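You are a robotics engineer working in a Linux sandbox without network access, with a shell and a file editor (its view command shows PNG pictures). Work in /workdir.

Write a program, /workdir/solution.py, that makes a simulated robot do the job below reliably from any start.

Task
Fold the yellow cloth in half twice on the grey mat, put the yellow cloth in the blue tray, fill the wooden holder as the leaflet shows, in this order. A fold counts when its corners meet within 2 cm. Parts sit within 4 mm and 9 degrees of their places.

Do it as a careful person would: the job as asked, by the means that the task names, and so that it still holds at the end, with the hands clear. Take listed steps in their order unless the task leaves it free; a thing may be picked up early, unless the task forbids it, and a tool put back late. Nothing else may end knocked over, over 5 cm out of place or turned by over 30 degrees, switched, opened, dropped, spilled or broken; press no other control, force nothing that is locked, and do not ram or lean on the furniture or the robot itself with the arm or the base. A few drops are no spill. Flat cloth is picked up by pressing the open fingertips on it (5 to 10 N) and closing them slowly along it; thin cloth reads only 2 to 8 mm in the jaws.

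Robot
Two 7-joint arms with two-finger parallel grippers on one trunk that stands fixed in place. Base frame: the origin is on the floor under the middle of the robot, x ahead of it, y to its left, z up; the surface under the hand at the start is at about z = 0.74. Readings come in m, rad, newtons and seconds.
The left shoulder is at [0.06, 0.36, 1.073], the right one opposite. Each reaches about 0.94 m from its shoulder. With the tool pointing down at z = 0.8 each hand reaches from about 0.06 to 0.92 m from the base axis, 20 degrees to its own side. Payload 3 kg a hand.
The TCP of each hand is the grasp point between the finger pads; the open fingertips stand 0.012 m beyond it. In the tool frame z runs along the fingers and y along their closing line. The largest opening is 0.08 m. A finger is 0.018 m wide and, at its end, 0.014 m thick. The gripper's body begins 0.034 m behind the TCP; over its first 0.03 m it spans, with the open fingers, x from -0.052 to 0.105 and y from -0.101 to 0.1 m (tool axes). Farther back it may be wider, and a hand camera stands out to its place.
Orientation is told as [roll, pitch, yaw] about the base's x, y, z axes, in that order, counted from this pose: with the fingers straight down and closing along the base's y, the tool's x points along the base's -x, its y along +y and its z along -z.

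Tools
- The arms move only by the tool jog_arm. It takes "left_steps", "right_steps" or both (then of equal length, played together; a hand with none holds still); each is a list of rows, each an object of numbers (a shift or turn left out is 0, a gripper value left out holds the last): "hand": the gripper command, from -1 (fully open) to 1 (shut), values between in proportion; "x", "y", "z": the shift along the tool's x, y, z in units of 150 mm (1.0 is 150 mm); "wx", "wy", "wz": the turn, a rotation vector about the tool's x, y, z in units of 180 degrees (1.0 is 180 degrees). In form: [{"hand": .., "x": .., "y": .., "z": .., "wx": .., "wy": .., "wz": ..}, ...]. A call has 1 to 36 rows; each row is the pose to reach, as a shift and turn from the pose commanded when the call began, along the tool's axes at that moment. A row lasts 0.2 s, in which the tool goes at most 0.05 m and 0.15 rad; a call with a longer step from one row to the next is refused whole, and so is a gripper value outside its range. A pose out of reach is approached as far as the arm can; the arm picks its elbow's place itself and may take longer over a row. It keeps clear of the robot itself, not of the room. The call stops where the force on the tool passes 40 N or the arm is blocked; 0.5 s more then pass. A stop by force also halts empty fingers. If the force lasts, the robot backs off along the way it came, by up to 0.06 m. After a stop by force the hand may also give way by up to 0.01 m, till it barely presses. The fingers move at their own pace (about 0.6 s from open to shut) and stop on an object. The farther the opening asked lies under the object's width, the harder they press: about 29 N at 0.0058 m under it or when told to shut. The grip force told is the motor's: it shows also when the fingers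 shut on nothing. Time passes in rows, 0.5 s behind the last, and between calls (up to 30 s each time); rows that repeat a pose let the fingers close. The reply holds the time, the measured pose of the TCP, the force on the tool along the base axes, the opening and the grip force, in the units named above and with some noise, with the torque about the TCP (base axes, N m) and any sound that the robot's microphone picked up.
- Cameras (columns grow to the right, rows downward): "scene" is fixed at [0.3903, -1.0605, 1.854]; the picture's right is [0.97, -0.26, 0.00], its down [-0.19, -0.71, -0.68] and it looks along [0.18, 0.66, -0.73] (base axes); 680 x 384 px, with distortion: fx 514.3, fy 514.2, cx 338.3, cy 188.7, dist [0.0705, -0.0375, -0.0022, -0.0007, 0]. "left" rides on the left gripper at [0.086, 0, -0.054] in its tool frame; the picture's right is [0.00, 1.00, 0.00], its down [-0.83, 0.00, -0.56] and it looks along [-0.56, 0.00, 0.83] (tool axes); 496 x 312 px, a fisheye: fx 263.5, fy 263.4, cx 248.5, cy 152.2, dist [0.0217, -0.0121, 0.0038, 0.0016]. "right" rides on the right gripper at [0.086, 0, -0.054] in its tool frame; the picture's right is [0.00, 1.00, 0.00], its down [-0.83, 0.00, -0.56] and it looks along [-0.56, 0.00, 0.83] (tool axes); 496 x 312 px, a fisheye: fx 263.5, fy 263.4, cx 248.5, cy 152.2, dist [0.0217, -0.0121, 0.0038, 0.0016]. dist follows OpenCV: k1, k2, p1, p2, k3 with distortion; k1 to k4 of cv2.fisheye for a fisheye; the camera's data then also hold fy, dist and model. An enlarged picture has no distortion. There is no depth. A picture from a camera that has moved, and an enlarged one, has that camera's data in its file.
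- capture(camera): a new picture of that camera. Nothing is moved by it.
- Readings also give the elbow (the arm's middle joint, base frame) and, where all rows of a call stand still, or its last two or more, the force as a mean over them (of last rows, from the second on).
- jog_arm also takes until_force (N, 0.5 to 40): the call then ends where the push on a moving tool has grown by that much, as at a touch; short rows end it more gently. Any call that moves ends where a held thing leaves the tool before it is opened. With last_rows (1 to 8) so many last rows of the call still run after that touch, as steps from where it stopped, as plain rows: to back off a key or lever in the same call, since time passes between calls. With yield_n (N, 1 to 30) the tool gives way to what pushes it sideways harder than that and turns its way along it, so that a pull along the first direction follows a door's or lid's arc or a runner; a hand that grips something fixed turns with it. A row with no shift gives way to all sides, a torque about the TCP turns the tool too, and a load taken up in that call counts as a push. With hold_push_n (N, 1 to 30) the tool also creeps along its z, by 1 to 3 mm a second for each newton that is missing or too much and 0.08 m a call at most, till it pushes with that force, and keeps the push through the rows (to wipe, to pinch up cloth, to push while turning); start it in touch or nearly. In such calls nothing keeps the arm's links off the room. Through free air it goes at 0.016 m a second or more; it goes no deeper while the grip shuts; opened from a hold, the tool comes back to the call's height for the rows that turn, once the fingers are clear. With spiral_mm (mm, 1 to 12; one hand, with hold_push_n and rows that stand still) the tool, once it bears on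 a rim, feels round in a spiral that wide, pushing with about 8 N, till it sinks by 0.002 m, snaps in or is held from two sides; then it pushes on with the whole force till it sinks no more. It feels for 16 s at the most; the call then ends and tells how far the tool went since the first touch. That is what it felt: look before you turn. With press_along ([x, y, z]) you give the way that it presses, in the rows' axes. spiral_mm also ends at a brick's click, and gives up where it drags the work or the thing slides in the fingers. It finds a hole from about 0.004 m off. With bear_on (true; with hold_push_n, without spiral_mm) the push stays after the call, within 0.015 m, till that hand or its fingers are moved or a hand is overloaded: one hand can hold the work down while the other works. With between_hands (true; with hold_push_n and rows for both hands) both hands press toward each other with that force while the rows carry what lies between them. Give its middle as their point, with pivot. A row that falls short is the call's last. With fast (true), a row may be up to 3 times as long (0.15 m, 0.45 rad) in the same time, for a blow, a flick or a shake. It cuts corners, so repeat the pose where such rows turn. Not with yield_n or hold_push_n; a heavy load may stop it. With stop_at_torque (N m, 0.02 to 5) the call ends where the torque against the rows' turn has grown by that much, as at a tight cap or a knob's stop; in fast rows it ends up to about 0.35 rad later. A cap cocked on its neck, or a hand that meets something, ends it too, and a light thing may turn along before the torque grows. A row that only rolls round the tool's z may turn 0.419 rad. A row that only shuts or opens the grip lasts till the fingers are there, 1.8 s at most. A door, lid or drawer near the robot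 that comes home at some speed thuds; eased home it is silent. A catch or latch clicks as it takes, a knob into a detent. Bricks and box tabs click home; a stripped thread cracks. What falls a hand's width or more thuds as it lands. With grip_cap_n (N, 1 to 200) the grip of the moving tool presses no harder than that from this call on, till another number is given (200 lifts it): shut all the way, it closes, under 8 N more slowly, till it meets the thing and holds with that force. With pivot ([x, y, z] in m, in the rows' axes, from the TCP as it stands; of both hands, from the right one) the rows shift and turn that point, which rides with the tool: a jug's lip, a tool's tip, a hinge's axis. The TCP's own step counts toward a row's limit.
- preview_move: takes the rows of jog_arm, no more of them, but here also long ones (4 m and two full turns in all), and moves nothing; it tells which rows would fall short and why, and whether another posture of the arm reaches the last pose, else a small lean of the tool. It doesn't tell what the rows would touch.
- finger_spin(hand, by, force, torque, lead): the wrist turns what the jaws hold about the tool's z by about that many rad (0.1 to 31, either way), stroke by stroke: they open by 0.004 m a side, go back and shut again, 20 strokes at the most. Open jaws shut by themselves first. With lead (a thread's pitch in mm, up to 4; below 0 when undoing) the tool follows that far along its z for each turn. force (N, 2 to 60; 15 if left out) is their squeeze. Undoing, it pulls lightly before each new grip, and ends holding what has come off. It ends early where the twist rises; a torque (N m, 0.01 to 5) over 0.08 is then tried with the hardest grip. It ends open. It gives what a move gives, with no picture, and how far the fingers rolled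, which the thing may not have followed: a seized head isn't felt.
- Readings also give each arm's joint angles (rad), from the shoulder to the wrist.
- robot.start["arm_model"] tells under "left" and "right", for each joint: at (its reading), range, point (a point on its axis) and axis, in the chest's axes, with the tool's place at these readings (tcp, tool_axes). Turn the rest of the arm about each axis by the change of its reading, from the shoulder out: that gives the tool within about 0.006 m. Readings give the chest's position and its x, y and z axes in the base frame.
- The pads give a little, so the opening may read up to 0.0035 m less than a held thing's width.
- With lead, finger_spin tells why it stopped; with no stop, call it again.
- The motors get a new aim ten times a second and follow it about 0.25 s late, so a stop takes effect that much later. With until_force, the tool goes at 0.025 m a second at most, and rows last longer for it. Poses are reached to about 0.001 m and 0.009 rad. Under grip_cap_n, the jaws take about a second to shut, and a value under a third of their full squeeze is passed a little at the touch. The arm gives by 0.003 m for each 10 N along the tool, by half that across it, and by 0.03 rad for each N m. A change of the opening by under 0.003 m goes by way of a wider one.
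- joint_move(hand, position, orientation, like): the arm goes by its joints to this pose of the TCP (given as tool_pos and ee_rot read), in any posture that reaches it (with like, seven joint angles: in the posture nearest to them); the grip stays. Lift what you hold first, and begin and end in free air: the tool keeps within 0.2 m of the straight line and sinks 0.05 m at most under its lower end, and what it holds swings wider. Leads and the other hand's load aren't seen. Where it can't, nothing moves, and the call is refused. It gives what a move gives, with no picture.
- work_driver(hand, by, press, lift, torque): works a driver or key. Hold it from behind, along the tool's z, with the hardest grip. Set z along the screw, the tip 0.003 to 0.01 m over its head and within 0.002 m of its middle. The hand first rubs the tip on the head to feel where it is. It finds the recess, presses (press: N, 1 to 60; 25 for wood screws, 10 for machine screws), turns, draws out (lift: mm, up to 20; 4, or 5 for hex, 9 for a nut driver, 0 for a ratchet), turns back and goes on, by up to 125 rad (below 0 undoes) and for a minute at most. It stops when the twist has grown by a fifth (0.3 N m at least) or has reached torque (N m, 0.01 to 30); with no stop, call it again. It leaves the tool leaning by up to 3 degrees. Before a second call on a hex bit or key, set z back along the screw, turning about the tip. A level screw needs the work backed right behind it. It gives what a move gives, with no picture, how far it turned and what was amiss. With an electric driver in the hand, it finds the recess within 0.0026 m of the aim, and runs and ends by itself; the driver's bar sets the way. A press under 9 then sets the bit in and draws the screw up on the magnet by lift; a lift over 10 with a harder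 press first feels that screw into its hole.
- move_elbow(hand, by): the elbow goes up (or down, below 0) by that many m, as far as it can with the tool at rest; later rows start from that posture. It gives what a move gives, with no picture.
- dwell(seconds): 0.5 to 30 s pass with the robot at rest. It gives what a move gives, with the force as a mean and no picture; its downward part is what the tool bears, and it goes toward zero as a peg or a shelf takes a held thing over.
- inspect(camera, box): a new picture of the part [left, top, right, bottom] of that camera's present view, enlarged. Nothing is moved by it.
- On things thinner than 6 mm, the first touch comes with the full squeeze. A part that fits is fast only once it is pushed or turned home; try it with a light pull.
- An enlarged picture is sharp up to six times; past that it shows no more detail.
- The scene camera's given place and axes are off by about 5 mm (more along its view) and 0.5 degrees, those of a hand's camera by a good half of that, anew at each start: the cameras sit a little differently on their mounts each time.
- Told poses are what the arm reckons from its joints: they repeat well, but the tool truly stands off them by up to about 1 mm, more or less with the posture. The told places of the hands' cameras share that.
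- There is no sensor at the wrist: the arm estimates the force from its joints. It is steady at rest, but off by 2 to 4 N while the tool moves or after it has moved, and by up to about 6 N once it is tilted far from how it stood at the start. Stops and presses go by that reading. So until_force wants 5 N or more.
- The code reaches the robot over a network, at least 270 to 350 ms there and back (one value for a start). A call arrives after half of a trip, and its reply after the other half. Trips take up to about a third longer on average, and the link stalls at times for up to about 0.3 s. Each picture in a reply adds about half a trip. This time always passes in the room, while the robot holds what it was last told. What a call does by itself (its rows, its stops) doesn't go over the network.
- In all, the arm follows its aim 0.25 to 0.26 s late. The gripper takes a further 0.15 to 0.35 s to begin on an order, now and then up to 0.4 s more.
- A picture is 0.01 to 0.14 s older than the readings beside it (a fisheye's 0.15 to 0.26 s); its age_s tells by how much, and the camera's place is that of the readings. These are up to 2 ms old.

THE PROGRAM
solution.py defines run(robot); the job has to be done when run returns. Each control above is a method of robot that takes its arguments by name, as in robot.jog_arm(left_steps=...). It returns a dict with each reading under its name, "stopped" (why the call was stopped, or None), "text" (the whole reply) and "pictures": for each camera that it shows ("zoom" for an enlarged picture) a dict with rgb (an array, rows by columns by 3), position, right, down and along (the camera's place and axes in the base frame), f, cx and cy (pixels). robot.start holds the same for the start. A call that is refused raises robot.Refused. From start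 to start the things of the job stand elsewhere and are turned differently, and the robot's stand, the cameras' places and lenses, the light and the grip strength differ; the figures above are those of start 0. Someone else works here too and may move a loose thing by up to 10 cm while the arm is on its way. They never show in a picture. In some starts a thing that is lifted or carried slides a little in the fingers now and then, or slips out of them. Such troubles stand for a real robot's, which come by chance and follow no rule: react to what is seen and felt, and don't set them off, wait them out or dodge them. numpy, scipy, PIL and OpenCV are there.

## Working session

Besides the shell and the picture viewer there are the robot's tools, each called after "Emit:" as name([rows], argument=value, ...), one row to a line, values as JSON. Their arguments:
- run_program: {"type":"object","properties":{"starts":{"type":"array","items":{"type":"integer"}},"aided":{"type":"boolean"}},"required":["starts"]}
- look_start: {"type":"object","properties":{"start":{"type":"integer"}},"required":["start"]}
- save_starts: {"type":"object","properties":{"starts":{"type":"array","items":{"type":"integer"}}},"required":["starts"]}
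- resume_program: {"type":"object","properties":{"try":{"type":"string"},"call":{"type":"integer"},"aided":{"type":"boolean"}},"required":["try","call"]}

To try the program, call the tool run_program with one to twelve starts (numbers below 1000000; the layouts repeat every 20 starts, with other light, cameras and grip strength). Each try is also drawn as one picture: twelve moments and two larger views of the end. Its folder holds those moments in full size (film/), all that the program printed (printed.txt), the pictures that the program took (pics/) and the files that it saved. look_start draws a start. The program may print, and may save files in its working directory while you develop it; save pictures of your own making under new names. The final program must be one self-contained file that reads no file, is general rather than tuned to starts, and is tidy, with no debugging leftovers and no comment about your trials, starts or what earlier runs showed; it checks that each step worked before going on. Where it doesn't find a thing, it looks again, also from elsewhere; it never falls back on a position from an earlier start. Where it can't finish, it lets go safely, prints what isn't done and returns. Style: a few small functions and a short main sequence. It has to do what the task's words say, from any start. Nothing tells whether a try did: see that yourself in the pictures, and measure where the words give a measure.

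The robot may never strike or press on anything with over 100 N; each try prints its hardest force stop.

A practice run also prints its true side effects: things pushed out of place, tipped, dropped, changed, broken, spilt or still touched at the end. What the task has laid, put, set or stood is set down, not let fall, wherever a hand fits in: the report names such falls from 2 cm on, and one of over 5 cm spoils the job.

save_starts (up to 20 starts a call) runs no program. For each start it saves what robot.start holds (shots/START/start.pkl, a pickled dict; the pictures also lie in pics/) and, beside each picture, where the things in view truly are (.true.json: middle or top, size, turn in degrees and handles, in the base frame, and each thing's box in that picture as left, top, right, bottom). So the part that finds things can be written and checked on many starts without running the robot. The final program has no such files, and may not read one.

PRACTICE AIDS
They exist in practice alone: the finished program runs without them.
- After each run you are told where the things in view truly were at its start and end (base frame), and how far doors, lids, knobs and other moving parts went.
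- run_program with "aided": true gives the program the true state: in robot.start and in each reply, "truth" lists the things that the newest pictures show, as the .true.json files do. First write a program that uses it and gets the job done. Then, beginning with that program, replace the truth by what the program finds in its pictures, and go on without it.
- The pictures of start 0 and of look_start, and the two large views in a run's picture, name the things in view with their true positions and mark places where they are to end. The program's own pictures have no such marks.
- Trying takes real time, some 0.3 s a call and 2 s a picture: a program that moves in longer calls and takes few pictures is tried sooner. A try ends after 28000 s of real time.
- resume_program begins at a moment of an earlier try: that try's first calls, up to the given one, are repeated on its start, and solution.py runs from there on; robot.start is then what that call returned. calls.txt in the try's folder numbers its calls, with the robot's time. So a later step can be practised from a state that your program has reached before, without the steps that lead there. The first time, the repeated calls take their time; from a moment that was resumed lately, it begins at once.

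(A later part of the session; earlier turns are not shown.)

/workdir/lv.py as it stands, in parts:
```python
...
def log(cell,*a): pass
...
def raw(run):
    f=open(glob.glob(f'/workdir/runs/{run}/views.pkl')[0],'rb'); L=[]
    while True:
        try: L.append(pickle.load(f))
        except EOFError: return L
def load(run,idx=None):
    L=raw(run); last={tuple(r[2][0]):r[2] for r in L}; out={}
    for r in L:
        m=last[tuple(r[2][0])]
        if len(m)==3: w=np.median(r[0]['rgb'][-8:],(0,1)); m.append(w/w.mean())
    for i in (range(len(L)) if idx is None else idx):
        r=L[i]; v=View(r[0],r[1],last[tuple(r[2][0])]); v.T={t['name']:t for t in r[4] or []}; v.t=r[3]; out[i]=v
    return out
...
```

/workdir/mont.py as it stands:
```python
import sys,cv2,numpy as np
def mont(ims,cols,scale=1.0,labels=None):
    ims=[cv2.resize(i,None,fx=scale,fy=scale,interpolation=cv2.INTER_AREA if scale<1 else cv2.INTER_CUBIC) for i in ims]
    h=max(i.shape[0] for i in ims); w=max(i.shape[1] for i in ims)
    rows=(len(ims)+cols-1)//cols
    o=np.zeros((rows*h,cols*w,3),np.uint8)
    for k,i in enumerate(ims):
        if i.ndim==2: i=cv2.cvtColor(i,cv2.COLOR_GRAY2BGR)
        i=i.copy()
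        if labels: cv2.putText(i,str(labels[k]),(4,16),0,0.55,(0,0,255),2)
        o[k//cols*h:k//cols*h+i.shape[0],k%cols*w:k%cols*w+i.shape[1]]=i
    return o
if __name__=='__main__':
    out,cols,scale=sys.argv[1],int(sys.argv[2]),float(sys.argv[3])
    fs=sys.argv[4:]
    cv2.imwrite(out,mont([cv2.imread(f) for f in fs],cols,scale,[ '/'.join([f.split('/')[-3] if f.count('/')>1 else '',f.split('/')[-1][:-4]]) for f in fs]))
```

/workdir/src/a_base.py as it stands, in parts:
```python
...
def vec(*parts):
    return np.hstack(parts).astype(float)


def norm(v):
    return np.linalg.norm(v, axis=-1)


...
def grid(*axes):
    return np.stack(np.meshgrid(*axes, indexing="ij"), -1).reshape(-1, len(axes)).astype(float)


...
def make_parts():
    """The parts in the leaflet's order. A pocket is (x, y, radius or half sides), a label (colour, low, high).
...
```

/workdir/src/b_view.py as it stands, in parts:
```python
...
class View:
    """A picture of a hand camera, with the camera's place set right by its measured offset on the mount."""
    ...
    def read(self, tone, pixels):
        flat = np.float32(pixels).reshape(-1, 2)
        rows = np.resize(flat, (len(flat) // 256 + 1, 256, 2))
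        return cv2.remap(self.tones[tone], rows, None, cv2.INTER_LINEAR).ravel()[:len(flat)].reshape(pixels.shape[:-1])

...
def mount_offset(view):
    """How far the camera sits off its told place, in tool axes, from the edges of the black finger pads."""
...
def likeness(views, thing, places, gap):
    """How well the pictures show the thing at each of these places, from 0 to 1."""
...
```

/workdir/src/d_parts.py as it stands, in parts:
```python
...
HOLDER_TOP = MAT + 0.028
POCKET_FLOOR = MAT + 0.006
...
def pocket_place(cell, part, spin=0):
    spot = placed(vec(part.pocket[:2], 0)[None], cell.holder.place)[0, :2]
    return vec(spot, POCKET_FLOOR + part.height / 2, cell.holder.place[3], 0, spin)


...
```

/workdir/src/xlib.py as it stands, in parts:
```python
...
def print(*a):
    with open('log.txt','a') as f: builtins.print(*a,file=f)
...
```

```bash
cd /workdir; cat pm.py; sed -n '/^# -* the things/,/^# -* the robot/p' solution.py; ls runs/064_start5013/pics | tail -50 | tr '\n' ' '; ls runs/064_start5023/pics | tail -50 | tr '\n' ' '
```

```text
"""pm.py run_start cols from to [hand] : montage of a try's own pictures"""
import sys,glob,cv2,os
from mont import mont
r,c,a,b=sys.argv[1],*map(int,sys.argv[2:5]); h=(sys.argv[5:]+['*'])[0]
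F=[f for f in sorted(glob.glob(f'runs/{r}/pics/*_{h}.png')) if a<=int(os.path.basename(f).split('_')[0])<=b]
cv2.imwrite('v/a.png',mont([cv2.imread(f) for f in F],c,min(1,3.2/c),[os.path.basename(f)[:-4] for f in F]))
# ---------------------------------------------------------------- the things of the job

class Thing:
    """A rigid thing: the convex solids it shows, by colour, points that fill it, and where it was last seen."""

    def __init__(self, name, height, radius, solids, bulk=None, **facts):
        if bulk is None:
            rims = np.vstack([points for _, points in solids] + [turned((height, 0.002))])
            bulk = np.vstack([rims[rims[:, 2] > 0][::2] * (1, 1, k) for k in np.linspace(0, 1, 7)])
        self.name, self.height, self.radius = name, height, radius
        self.solids = [(tone, points - (0, 0, height / 2)) for tone, points in solids]
        self.bulk = bulk - (0, 0, height / 2)
        self.place = self.label = self.period = None
        self.seated, self.slant, self.stands = False, 50, []
        self.__dict__.update(facts)


def make_parts():
    """The parts in the leaflet's order. A pocket is (x, y, radius or half sides), a label (colour, low, high).

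    A part is taken at one of its grips (heights) when it stands, and at its waist, at a slant, when it lies.
    """
    return [
        Thing("oil bottle", 0.094, 0.0135,
              [("yellow", turned((0, 0.0135), (0.059, 0.0135), (0.067, 0.008))),
               ("red", turned((0.067, 0.008), (0.076, 0.008)))],
              pocket=(0.024, -0.066, 0.015), grips=[0.078], grip_width=0.018, waist=0.08,
              label=("yellow", 0.025, 0.047)),
        Thing("cleaner bottle", 0.1, 0.0185,
              [("blue", turned((0, 0.0185), (0.072, 0.0185), (0.083, 0.0105))),
               ("white", turned((0.083, 0.0105), (0.1, 0.0105)))],
              pocket=(0.022, -0.012, 0.02), grips=[0.095], grip_width=0.023, waist=0.064,
              label=("blue", 0.028, 0.058)),
        Thing("finger cot jar", 0.058, 0.025,
              [("white", turned((0, 0.024), (0.058, 0.025))), ("white", turned((0.058, 0.0248)))],
              pocket=(0.0, 0.052, 0.0255), grips=[0.05, 0.054], grip_width=0.05, waist=0.048, slant=40,
              label=("green", 0.031, 0.042)),
        Thing("deburring stone", 0.075, 0.0135,
              [("orange", block(0.0115, 0.0245, 0.075))],
              pocket=(-0.0296, -0.012, 0.007, 0.0135), grips=[0.063, 0.067, 0.071], grip_width=0.025, waist=0.065,
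              period=180),
        Thing("dusting brush", 0.094, 0.0115,
              [("black", turned((0, 0.0085), (0.053, 0.0085))),
               ("brown", turned((0.066, 0.008), (0.086, 0.0115), (0.094, 0.008)))],
              pocket=(-0.026, -0.066, 0.01), grips=[0.064, 0.068], grip_width=0.02, waist=0.064),
    ]


def make_box(name, tone, x, y, period):
    top = grid(np.linspace(-x / 2, x / 2, 13), np.linspace(-y / 2, y / 2, 13), [0.014, 0.028])
    return Thing(name, 0.028, np.hypot(x, y) / 2, [(tone, block(x, y, 0.028))], top, period=period)


def make_leaflet():
    def sheet(across, upward):
        return np.array([(0.084 * (k - 1), y, 0.265 * k) for y, k in grid(across, upward)])

    return Thing("leaflet", 0.265, 0.23, [("white", sheet([-0.21, 0.21], [0, 1]))],
                 sheet(np.linspace(-0.25, 0.25, 26), np.linspace(0, 1, 14)), period=360)


# ---------------------------------------------------------------- pictures

def ramp(x, zero, one):
    return np.clip((x - zero) / (one - zero), 0, 1).astype(np.float32)


def tones(rgb, cast):
    """Maps from 0 to 1 for the colours of the job, rid of the camera's cast and balanced against the grey of the mat."""
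    image = cv2.GaussianBlur(np.float32(rgb / cast), (0, 0), 0.6) + 1
    upper = image[:len(image) * 2 // 3].reshape(-1, 3)
    grey = upper[(upper.min(1) > 0.72 * upper.max(1)) & (upper.max(1) > 50)]
    image /= np.median(grey if len(grey) > 500 else image[-8:].reshape(-1, 3), 0)
    hue, sat, val = cv2.split(cv2.cvtColor(image, cv2.COLOR_RGB2HSV))
    hue = (hue + 60) % 360 - 60

    def band(low, high, soft):
        return ramp(hue, low - soft, low) * ramp(hue, high + soft, high) * ramp(val, 0.15, 0.35)

    return {"yellow": band(40, 62, 4) * ramp(sat, 0.2, 0.6), "blue": band(195, 235, 10) * ramp(sat, 0.2, 0.55),
            "red": band(-20, 10, 12) * ramp(sat, 0.2, 0.6), "orange": band(14, 26, 4) * ramp(sat, 0.25, 0.65),
            "wood": band(27, 37, 4) * ramp(sat, 0.15, 0.42), "green": band(65, 130, 15) * ramp(sat, 0.1, 0.22),
            "brown": band(15, 38, 8) * ramp(sat, 0.06, 0.26) * ramp(val, 1.45, 1.1),
            "white": ramp(val, 0.9, 1.9) * ramp(sat, 0.45, 0.3),
            "black": ramp(val, 0.7, 0.25) * ramp(sat * val, 0.25, 0.1),
            "grey": ramp(sat, 0.3, 0.15) * ramp(val, 0.3, 0.55), "light": np.log(image[..., 0])}


class View:
    """A picture of a hand camera, with the camera's place set right by its measured offset on the mount."""

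    def __init__(self, picture, opening, mount):
        told_place, told_axes, offset, cast = mount
        self.lens, self.opening = picture, opening
        self.axes = np.array([picture[k] for k in ("right", "down", "along")])
        self.tool = self.axes.T @ told_axes
        self.tcp = picture["position"] - self.tool @ told_place
        self.eye = picture["position"] + self.tool @ offset
        self.tones = tones(picture["rgb"], cast)
        self.tones["clear"] = np.ones(picture["rgb"].shape[:2], np.float32)
        for side in (1, -1):
            finger = [(x, side * (self.opening / 2 + y), z) for x in (-0.012, 0.012) for y, z in
                      ((-0.003, 0.013), (0.016, 0.013), (-0.003, -0.01), (0.012, -0.034), (0.04, -0.034))]
            self.cover(self.tcp + finger @ self.tool.T)
        for y in np.arange(-0.1, 0.09, 0.02):
            self.cover(self.tcp + grid([-0.03, 0.03], [y, y + 0.021], [-0.03]) @ self.tool.T)

    def cover(self, solid):
        """Marks the pixels that a convex solid hides."""
        cv2.fillConvexPoly(self.tones["clear"], cv2.convexHull(self.pixels(solid).round().astype(np.int32)), 0)

    def pixels(self, points):
        lens, local = self.lens, (points - self.eye) @ self.axes.T
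        off = np.hypot(local[..., 0], local[..., 1]) + 1e-9
        angle = np.arctan2(off, local[..., 2])
        scale = angle * np.polyval(vec(lens["dist"][::-1], 1), np.minimum(angle, 1.4) ** 2) / off
        return local[..., :2] * scale[..., None] * (lens["f"], lens["fy"]) + (lens["cx"], lens["cy"])

    def read(self, tone, pixels):
        flat = np.float32(pixels).reshape(-1, 2)
        rows = np.resize(flat, (len(flat) // 256 + 1, 256, 2))
        return cv2.remap(self.tones[tone], rows, None, cv2.INTER_LINEAR).ravel()[:len(flat)].reshape(pixels.shape[:-1])

    def at(self, tone, points):
        return self.read(tone, self.pixels(points))


def mount_offset(view):
    """How far the camera sits off its told place, in tool axes, from the edges of the black finger pads."""
    half, long, short = view.opening / 2, np.linspace(-0.005, 0.006, 8), np.linspace(0.002, 0.006, 5)
    edges = np.vstack([grid([0.0096], [half + 0.0081], long, [0], [1], [0]),
                       grid(long + 0.002, [half + 0.0067], [-0.008], [0], [1], [0]),
                       grid([0.0096], half + short, [0.0078], [0], [0], [1]),
                       grid([-0.0054], half + short, [-0.008], [0], [0], [-1])])
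    edges = np.vstack([edges, edges * (1, -1, 1, 1, -1, 1)])
    view.tones["pad"] = ramp(view.lens["rgb"].max(2).astype(float), 95, 25)

    def score(offsets, gap):
        points = edges[:, :3] - offsets[:, None]
        inner, outer = (view.at("pad", view.tcp + (points + k * edges[:, 3:]) @ view.tool.T) for k in (-gap, gap))
        return (inner - outer).mean(1)

    span = np.arange(-0.012, 0.0121, 0.0015)
    return best_fit(score, grid(span, span, span), np.eye(3) * 0.001, 0.002, 0.0004)[0]


def best_fit(score, guesses, steps, gap, fine_gap):
    """Climbs from the best guesses by ever smaller steps; score(candidates, gap) compares across edges."""
    moves = grid(*[[0, -1, 1]] * len(steps)) @ steps
    found = []
    for best in guesses[np.argsort(-score(guesses, gap))[:3]]:
        for scale in 0.7 ** np.arange(11):
            trials = best + moves * scale
            best = trials[score(trials, max(gap * scale, fine_gap)).argmax()]
        found.append((best, score(best[None], max(gap / 2, fine_gap))[0]))
    return max(found, key=lambda pair: pair[1])


def outline_contrast(view, tone, solids, gap):
    """Sum of how much more of a colour lies just inside each solid's outline than just outside, and its weight."""
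    corners = view.pixels(solids)
    hull = np.take_along_axis(corners, (corners @ way(np.arange(0, 360, 15)).T).argmax(1)[..., None], 1)
    sides = np.roll(hull, -1, 1) - hull
    reach = np.maximum(gap * view.lens["f"] / norm(solids.mean(1) - view.eye), 0.8)
    outward = (unit(sides)[..., ::-1] * (1, -1) * reach[:, None, None])[:, :, None]
    count = 4 if solids.shape[1] > 8 else 12
    points = hull[:, :, None] + sides[:, :, None] * ((np.arange(count) + 0.5) / count)[:, None]
    weight = norm(sides)[..., None] / count / (norm(sides).sum(1)[:, None, None] + 1e-6)
    weight = weight * view.read("clear", points - outward) * view.read("clear", points + outward)
    contrast = view.read(tone, points - outward) - view.read(tone, points + outward)
    return (weight * contrast).sum((1, 2)), weight.sum((1, 2))


def likeness(views, thing, places, gap):
    """How well the pictures show the thing at each of these places, from 0 to 1."""
    marks = []
    for tone, points in thing.solids:
        total, weight = np.sum([outline_contrast(view, tone, placed(points, places), gap) for view in views], 0)
        marks.append(np.maximum(total / (weight + 0.2), 1e-3))
    return np.exp(np.mean(np.log(marks), 0))


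def search(views, thing, middle, span, tip=0, spin=0):
    """The best place for a thing that stands or lies on the mat within span (x, y) of middle, and its likeness."""
    step = 0.005 if thing.radius < 0.05 else 0.016
    period = 360 if tip else thing.period
    yaws = range(0, 360, 20) if tip else {None: [0], 180: range(-90, 90, 20)}.get(period, range(-40, 41, 10))
    spots = grid(*(m + np.arange(-s, s + 1e-6, step) for m, s in zip(middle, span)), [0])
    height = -min(placed(points, vec(0, 0, 0, 0, tip, spin))[:, 2].min() for _, points in thing.solids)
    guesses = []
    for yaw in yaws:
        place, hint = vec(0, 0, MAT + height, yaw, tip, spin), 1
        for tone, points in thing.solids:
            probes = points.mean(0) + (0.6 * (points - points.mean(0)) if step > 0.01 else np.zeros((1, 3)))
            hint *= 1e-3 + sum(view.at(tone, spots[:, None] + placed(probes, place)).mean(1) for view in views)
        guesses.append(np.c_[hint, place + np.pad(spots, ((0, 0), (0, 3)))])
    guesses = np.vstack(guesses)
    steps = np.diag([step, step, 0, 8, 0, 0])[[0, 1, 3][:2 + (period is not None)]] * 0.7
    return best_fit(lambda trials, gap: likeness(views, thing, trials, gap),
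                    guesses[np.argsort(-guesses[:, 0])[:1500], 1:], steps, step, 0.0007)


# ---------------------------------------------------------------- the robot and its surroundings
320_right.json 320_right.png 322_right.json 322_right.png 324_right.json 324_right.png 326_right.json 326_right.png 328_right.json 328_right.png 331_right.json 331_right.png 337_right.json 337_right.png 343_right.json 343_right.png 345_right.json 345_right.png 347_right.json 347_right.png 350_right.json 350_right.png 356_right.json 356_right.png 364_right.json 364_right.png 366_right.json 366_right.png 369_right.json 369_right.png 375_right.json 375_right.png 386_right.json 386_right.png 388_right.json 388_right.png 394_right.json 394_right.png 402_right.json 402_right.png 411_right.json 411_right.png 413_right.json 413_right.png 416_right.json 416_right.png 422_right.json 422_right.png 430_right.json 430_right.png 392_right.json 392_right.png 402_right.json 402_right.png 404_right.json 404_right.png 406_right.json 406_right.png 408_right.json 408_right.png 410_right.json 410_right.png 412_right.json 412_right.png 420_right.json 420_right.png 422_right.json 422_right.png 429_right.json 429_right.png 431_right.json 431_right.png 438_right.json 438_right.png 440_right.json 440_right.png 442_right.json 442_right.png 445_right.json 445_right.png 452_right.json 452_right.png 454_right.json 454_right.png 456_right.json 456_right.png 458_right.json 458_right.png 460_right.json 460_right.png 462_right.json 462_right.png 469_right.json 469_right.png 472_right.json 472_right.png 474_right.json 474_right.png 476_right.json 476_right.png 
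```

View /workdir/runs/064_start5013/film.png

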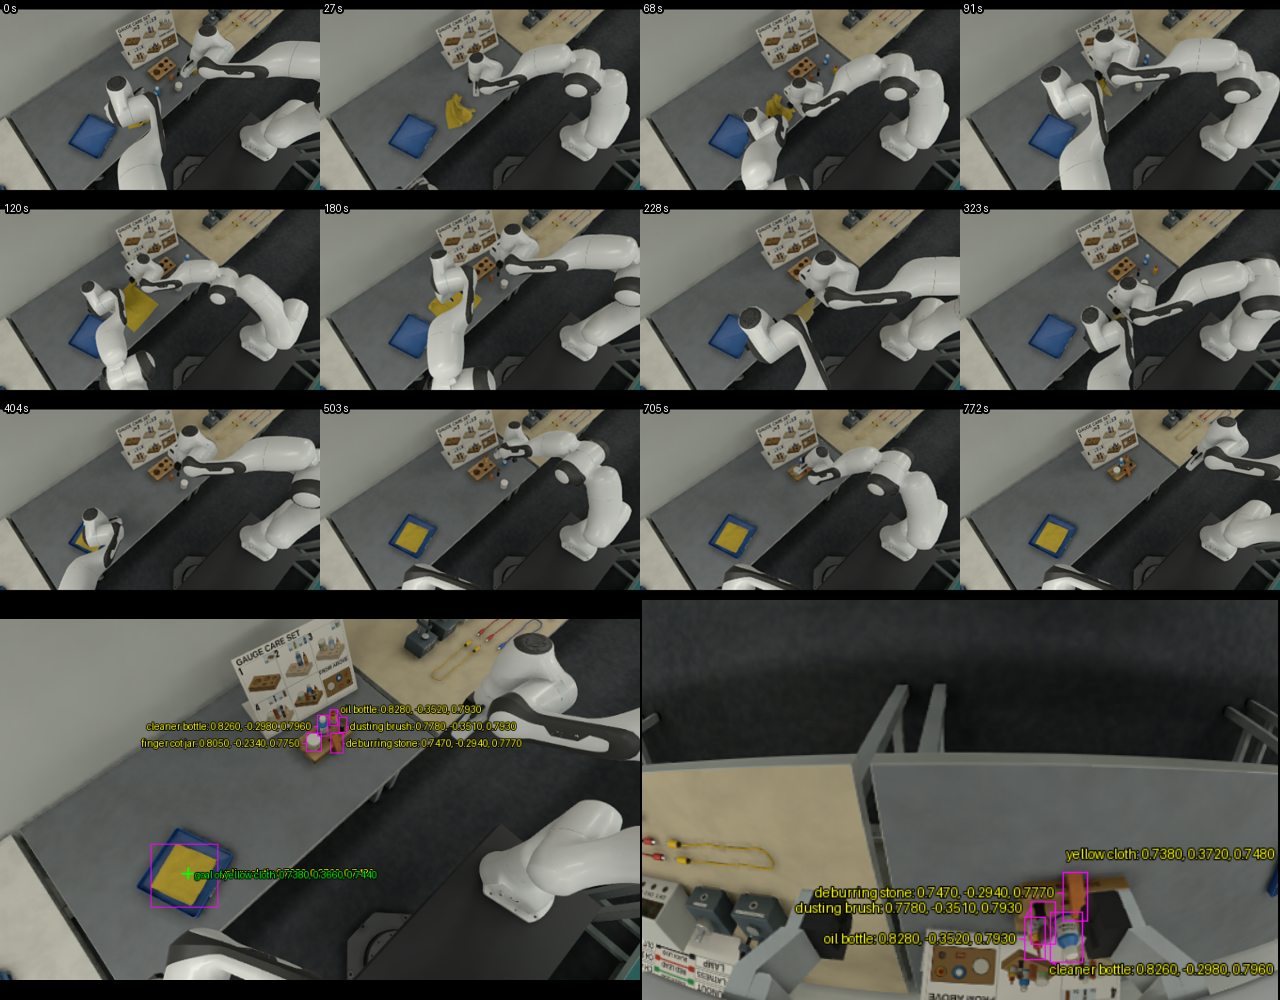

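```bash
cd /workdir && python3 pm.py 064_start5013 4 364 430 right && cp v/a.png v/b.png; ls runs/064_start5023/pics | grep right.png | tail -48 | tr '\n' ' '; python3 pm.py 064_start5023 5 310 392 right; tail -75 runs/064_start5013/calls.txt | tr '\n' ';'
```

```text
300_right.png 302_right.png 304_right.png 311_right.png 319_right.png 321_right.png 323_right.png 327_right.png 329_right.png 331_right.png 333_right.png 335_right.png 337_right.png 344_right.png 350_right.png 352_right.png 354_right.png 362_right.png 370_right.png 372_right.png 374_right.png 381_right.png 390_right.png 392_right.png 402_right.png 404_right.png 406_right.png 408_right.png 410_right.png 412_right.png 420_right.png 422_right.png 429_right.png 431_right.png 438_right.png 440_right.png 442_right.png 445_right.png 452_right.png 454_right.png 456_right.png 458_right.png 460_right.png 462_right.png 469_right.png 472_right.png 474_right.png 476_right.png 308 598.7 s jog_arm;309 601.6 s jog_arm;310 607.9 s jog_arm;311 608.1 s capture;312 609.5 s jog_arm;313 611.0 s jog_arm;314 612.0 s jog_arm;315 614.6 s jog_arm;316 617.2 s jog_arm;317 618.8 s jog_arm;318 621.8 s jog_arm;319 622.1 s capture;320 624.0 s jog_arm;321 624.3 s capture;322 626.3 s jog_arm;323 626.6 s capture;324 628.2 s jog_arm;325 631.0 s jog_arm;326 632.0 s jog_arm;327 634.4 s jog_arm;328 636.4 s jog_arm;329 636.7 s capture;330 638.0 s jog_arm;331 639.8 s jog_arm;332 640.8 s jog_arm;333 641.9 s jog_arm;334 659.5 s jog_arm;335 661.6 s jog_arm;336 663.2 s jog_arm;337 665.1 s jog_arm;338 666.7 s jog_arm;339 667.0 s capture;340 669.8 s jog_arm;341 670.0 s capture;342 672.5 s jog_arm;343 675.2 s jog_arm;344 676.2 s jog_arm;345 678.6 s jog_arm;346 681.2 s jog_arm;347 681.5 s capture;348 682.8 s jog_arm;349 684.5 s jog_arm;350 685.5 s jog_arm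;351 687.4 s jog_arm;352 704.9 s jog_arm;353 707.3 s jog_arm;354 707.6 s capture;355 709.0 s jog_arm;356 710.5 s jog_arm;357 711.6 s jog_arm;358 713.6 s jog_arm;359 729.5 s jog_arm;360 731.6 s jog_arm;361 733.1 s jog_arm;362 734.9 s jog_arm;363 735.2 s capture;364 737.8 s jog_arm;365 738.0 s capture;366 742.8 s jog_arm;367 743.1 s capture;368 744.8 s jog_arm;369 748.0 s jog_arm;370 749.0 s jog_arm;371 751.4 s jog_arm;372 754.0 s jog_arm;373 754.3 s capture;374 755.6 s jog_arm;375 757.4 s jog_arm;376 758.4 s jog_arm;377 761.1 s jog_arm;378 763.3 s jog_arm;379 764.9 s jog_arm;380 767.5 s jog_arm;381 767.8 s capture;382 771.7 s jog_arm;
```

View /workdir/v/b.png

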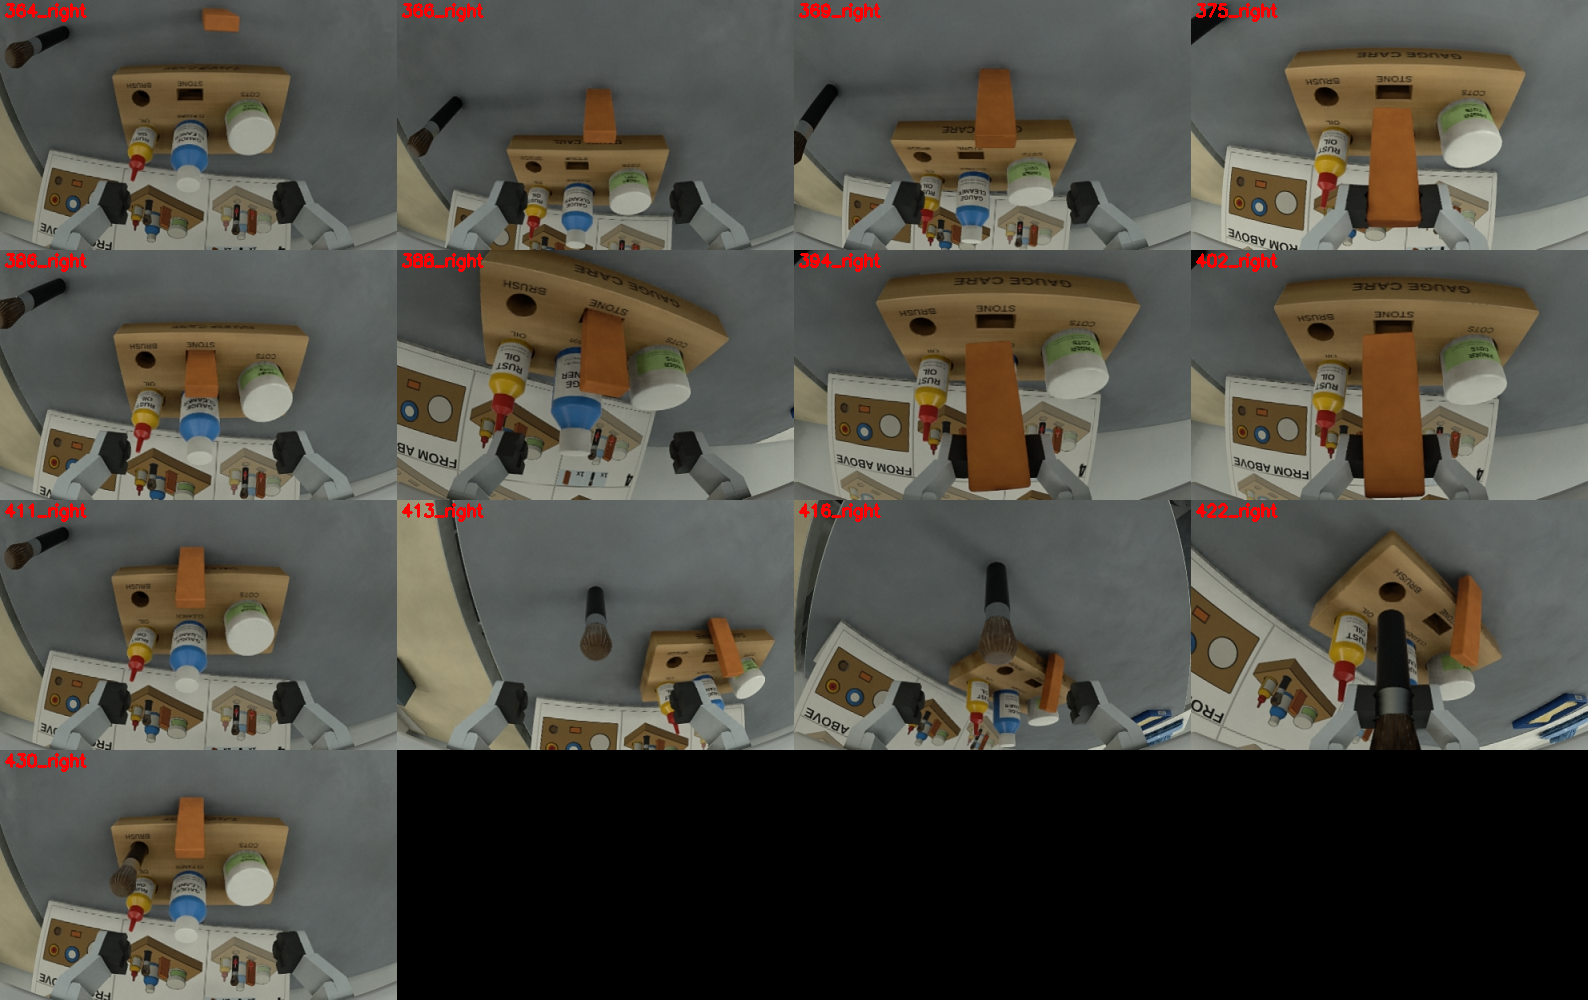

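View /workdir/v/a.png

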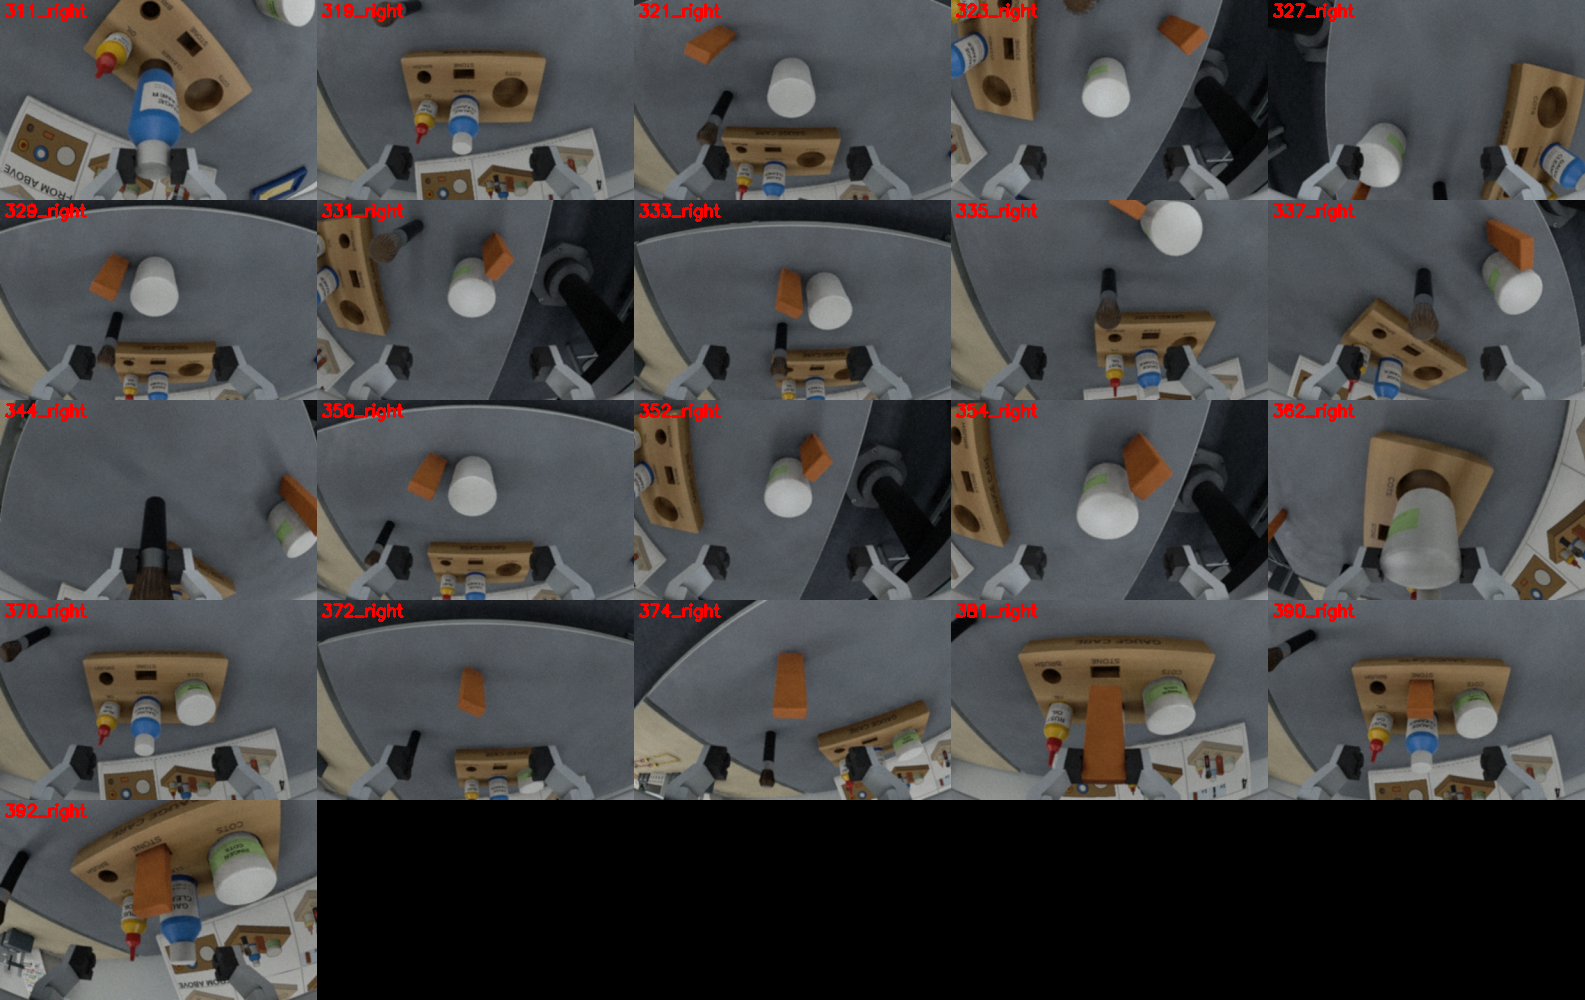

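```bash
cd /workdir && cat lv.py | head -30; cat runs/064_start5013/pics/411_right.json | head -c 900; grep -n "SEATED" src/d_parts.py; grep -h "SEATED" runs/059_*/log.txt runs/060_*/log.txt runs/051_*/log.txt | head -3 | cut -c1-250; grep -h -B6 "SEATED" runs/060_start2504/log.txt | head -8 | cut -c1-200; nproc
```

```text
import pickle,glob,cv2,numpy as np,time,sys
from mont import mont
exec(''.join(open(f).read() for f in sorted(glob.glob('/workdir/src/[a-f]_*.py'))))
np.set_printoptions(precision=4,suppress=True,linewidth=200)
def log(cell,*a): pass
def seen(*a): pass
def truth(*a): return {}
def raw(run):
    f=open(glob.glob(f'/workdir/runs/{run}/views.pkl')[0],'rb'); L=[]
    while True:
        try: L.append(pickle.load(f))
        except EOFError: return L
def load(run,idx=None):
    L=raw(run); last={tuple(r[2][0]):r[2] for r in L}; out={}
    for r in L:
        m=last[tuple(r[2][0])]
        if len(m)==3: w=np.median(r[0]['rgb'][-8:],(0,1)); m.append(w/w.mean())
    for i in (range(len(L)) if idx is None else idx):
        r=L[i]; v=View(r[0],r[1],last[tuple(r[2][0])]); v.T={t['name']:t for t in r[4] or []}; v.t=r[3]; out[i]=v
    return out
def bgr(v): return cv2.cvtColor(v.lens['rgb'],cv2.COLOR_RGB2BGR)
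def draw(im,v,thing,place,col=(255,0,255)):
    for _,p in thing.solids: cv2.polylines(im,[cv2.convexHull((v.pixels(placed(p,place))*16).round().astype(np.int32))],True,col,1,cv2.LINE_AA,4)
    return im
def shade(v):
    im=bgr(v); e=cv2.Canny((v.tones['clear']*255).astype(np.uint8),50,100); im[e>0]=(0,255,0); return im
if __name__=='__main__':
    ims=[];lab=[]
    for a in sys.argv[2:]:
        run,idx=a.split(':'); run=run.replace('/','_start')
{"position": [0.6769, -0.2849, 0.9638], "right": [0.0049, 1.0, -0.0033], "down": [0.8252, -0.0022, 0.5648], "along": [0.5648, -0.0055, -0.8252], "f": 263.5, "cx": 248.5, "cy": 152.2, "fy": 263.4, "dist": [0.0217, -0.0121, 0.0038, 0.0016], "model": "fisheye", "age_s": 0.199}347:    log(cell, "SEATED", part.name, mark, truth(cell, part.name))  #dbg
[606 v76] SEATED oil bottle 0.40086062996027166 {'centre': [0.78, -0.401, 0.793], 'yaw': -89.0, 'tilt': 0, 'foot_top_z': [0.746, 0.84]}
[639 v80] SEATED cleaner bottle 0.39411776215850447 {'centre': [0.776, -0.348, 0.796], 'yaw': -87.0, 'tilt': 0, 'foot_top_z': [0.746, 0.846]}
[672 v84] SEATED finger cot jar 0.5488761603695868 {'centre': [0.755, -0.285, 0.775], 'yaw': -89.0, 'tilt': 0, 'foot_top_z': [0.746, 0.804]}
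[483 v69] seen oil bottle [ 0.6811 -0.3904  0.787   0.      0.      0.    ] 0.62 err [-0.9  0.6]
[492 v69] gripped 0.0148 [ 0.0005 -0.     -0.0001 -0.0028  0.118  -0.4096 -0.036 ] {'centre': [0.682, -0.391, 0.787], 'yaw': 44.0, 'tilt': 0, 'foot_top_z': [0.74, 0.834]}
[498 v70] in hand [-0.0003 -0.0004 -0.5617] 0.41 0.43 width 0.0148 true [-0.0003 -0.0005  0.0004] 0
[498 v70] seen wooden holder [ 0.8541 -0.2353  0.754   0.1697  0.      0.    ] 0.81 err [-0.9 -0.3]
[503 v70] over rim [-0.0003 -0.0003  0.0002  0.0393  0.0537 -0.0216  0.    ] [-0.0003 -0.0008  0.026 ]
[506 v70] lowered [ 0.0006  0.0003 -0.0002  0.051   0.1607  0.0501  0.    ] [-0.1, -1.5, 0.2] {'centre': [0.879, -0.301, 0.793], 'yaw': -92.0, 'tilt': 1, 'foot_top_z': [0.746, 0.84]}
[511 v71] SEATED oil bottle 0.38531336621898865 {'centre': [0.878, -0.3, 0.793], 'yaw': -92.0, 'tilt': 0, 'foot_top_z': [0.746, 0.84]}
--
2
```

```bash
cd /workdir && python3 - <<'E'
import glob,cv2
from mont import mont
F=[sorted(glob.glob(f'runs/064_start{s}/pics/*_right.png'))[-1] for s in range(5012,5024)]
cv2.imwrite('v/b.png',mont([cv2.imread(f)[20:260,90:410] for f in F],4,1.2,[f.split('/')[1][-4:] for f in F]))
E
```

```text
(no output)
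```

View /workdir/v/b.png

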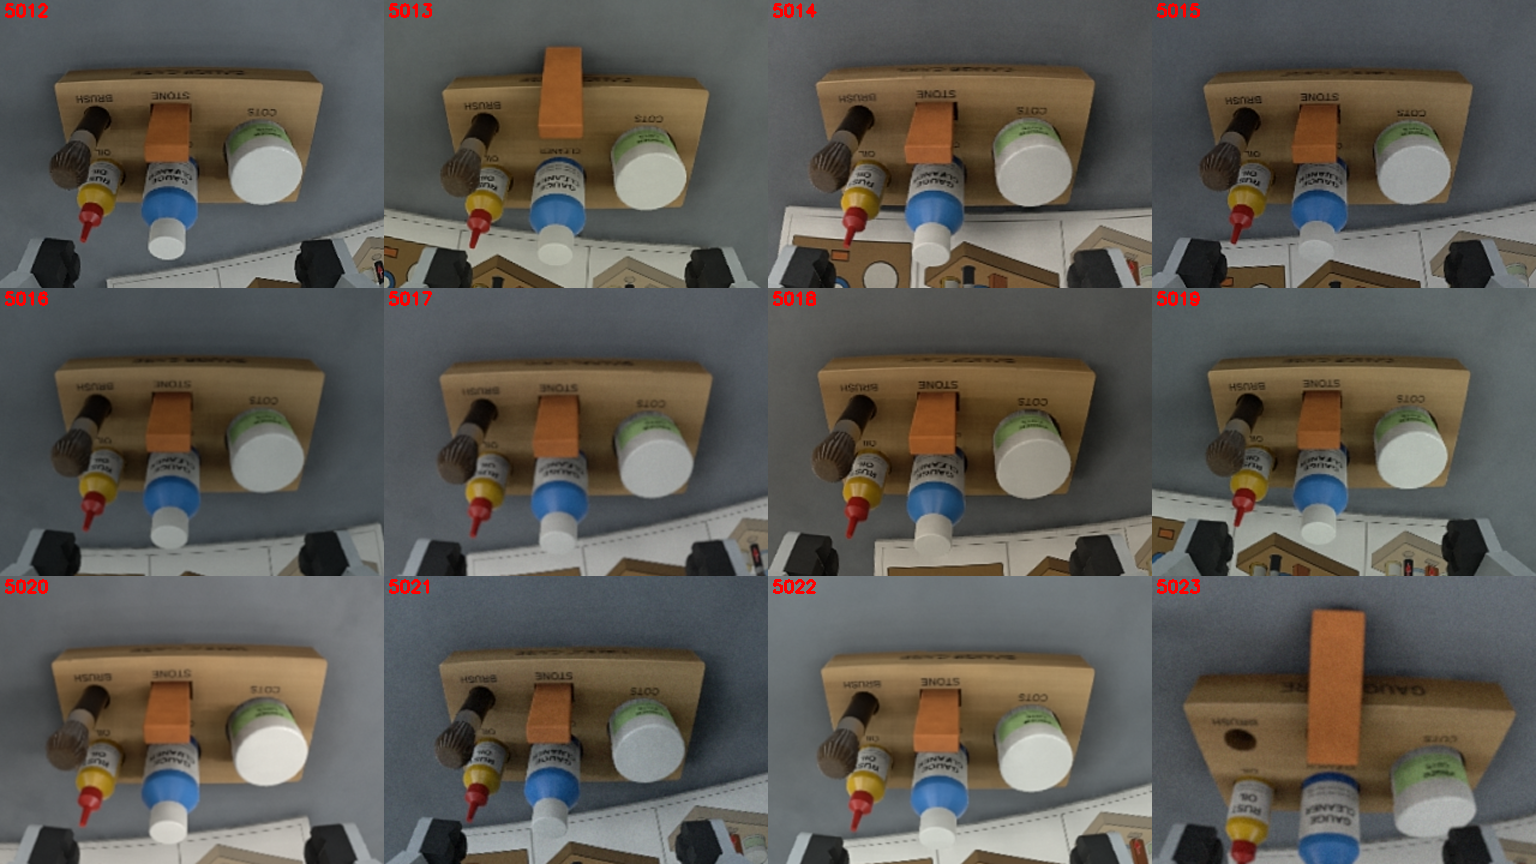

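```bash
cd /workdir && cat > seat_ev.py <<'E'
from lv import *
import re,json,copy
def sunk(part):
    p=copy.copy(part); p.solids=[(t,np.maximum(s,(-1,-1,HOLDER_TOP-POCKET_FLOOR-part.height/2))) for t,s in part.solids]; return p
def ev(v,part,hp):
    class C: pass
    C.holder=C(); C.holder.place=hp; pl=pocket_place(C,part)
    m0=likeness([v],part,pl[None],.003)[0]; s=sunk(part)
    m1=likeness([v],s,pl[None],.003)[0]
    span=np.arange(-.04,.041,.004); g=grid(span,span,[0],[0],[0],[0]); m=likeness([v],s,pl+g,.003); off=norm(g[m.argmax()])
    up=likeness([v],part,pl+g+vec(0,0,.022,0,0,0),.003).max()
    mat=likeness([v],part,pl+g+vec(0,0,-.006,0,0,0),.003).max()
    return np.round([m0,m1,m.max(),off*1e3,mat,up],2)
P={p.name:p for p in make_parts()}
def fin(run,n):
    def pic(f):
        j=json.load(open(f[:-3]+'json')); j={k:np.array(x) if isinstance(x,list) else x for k,x in j.items()}; j['rgb']=cv2.imread(f)[...,::-1].copy(); return j
    p=pic(f'runs/{run}/pics/{n}_right.png'); w=np.median(p['rgb'][-8:],(0,1)); r=raw('060_start2504'); m=[x[2] for x in r][-1]
    m=[m[0],m[1],np.zeros(3),w/w.mean()]; m[2]=mount_offset(View(p,.08,m)); return View(p,.08,m)
if __name__=='__main__':
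  for run,n in (('064_start5013',386),('064_start5023',390),('064_start5013',411),('064_start5013',364)):
    print(run,n,ev(fin(run,n),P['deburring stone'],vec(.805,-.285,.754,0,0,0)))
  R={};N={}
  for d in sorted(glob.glob('runs/059_*')+glob.glob('runs/060_*')+['runs/051_start2411']):
    S=[(int(m[1]),m[2]) for m in re.finditer(r' v(\d+)\] SEATED (.*?) 0\.',open(d+'/log.txt').read())]
    H=re.findall(r'seen wooden holder \[(.*?)\]',open(d+'/log.txt').read())[-1]; hp=vec([float(x) for x in H.split()])
    V=load(d[5:],[i for i,_ in S]); names=list(P)
    for i,n in S:
        R.setdefault(n,[]).append(ev(V[i],P[n],hp))
        if n!=names[-1]: k=names[names.index(n)+1]; N.setdefault(k,[]).append(ev(V[i],P[k],hp))
  for n in R:
    a=np.array(R[n]); print(n,len(a),a.min(0),np.median(a,0),a.max(0),'ratio',(a[:,1]/a[:,4]).min().round(2),(a[:,1]/a[:,5]).min().round(2),(a[:,1]/a[:,2]).min().round(2), 'empty', np.array(N.get(n,[[0]*6])).max(0))
E
time python3 seat_ev.py
```

```text
064_start5013 386 [0.63 0.82 0.82 0.   0.62 0.52]
064_start5023 390 [0.65 0.79 0.79 0.   0.62 0.49]
064_start5013 411 [ 0.15  0.15  0.62 20.4   0.6   0.57]
064_start5013 364 [ 0.05  0.11  0.16 28.28  0.11  0.12]
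oil bottle 25 [0.07 0.03 0.39 0.   0.35 0.27] [0.38 0.44 0.44 0.   0.4  0.36] [0.4  0.46 0.46 8.   0.46 0.39] ratio 0.08 0.08 0.08 empty [0 0 0 0 0 0]
cleaner bottle 25 [0.11 0.14 0.28 0.   0.25 0.17] [0.34 0.36 0.38 0.   0.33 0.22] [0.41 0.45 0.45 4.   0.39 0.29] ratio 0.36 0.56 0.33 empty [ 0.01  0.01  0.02 56.57  0.02  0.02]
finger cot jar 24 [0.16 0.18 0.54 0.   0.47 0.36] [0.53  0.57  0.58  0.    0.505 0.39 ] [0.56 0.59 0.61 8.94 0.54 0.43] ratio 0.35 0.45 0.31 empty [ 0.    0.    0.11 40.79  0.1   0.24]
deburring stone 25 [0.5  0.71 0.75 0.   0.46 0.49] [0.63 0.81 0.81 0.   0.61 0.52] [0.65 0.83 0.83 4.   0.69 0.57] ratio 1.19 1.37 0.9 empty [ 0.08  0.16  0.16 40.    0.17  0.13]
dusting brush 24 [0.14 0.21 0.35 0.   0.21 0.17] [0.26  0.42  0.42  0.    0.35  0.235] [0.31 0.47 0.47 4.   0.4  0.26] ratio 0.98 1.24 0.6 empty [ 0.12  0.19  0.19 20.    0.21  0.17]
real	0m21.918s
user	0m20.430s
sys	0m1.884s
```

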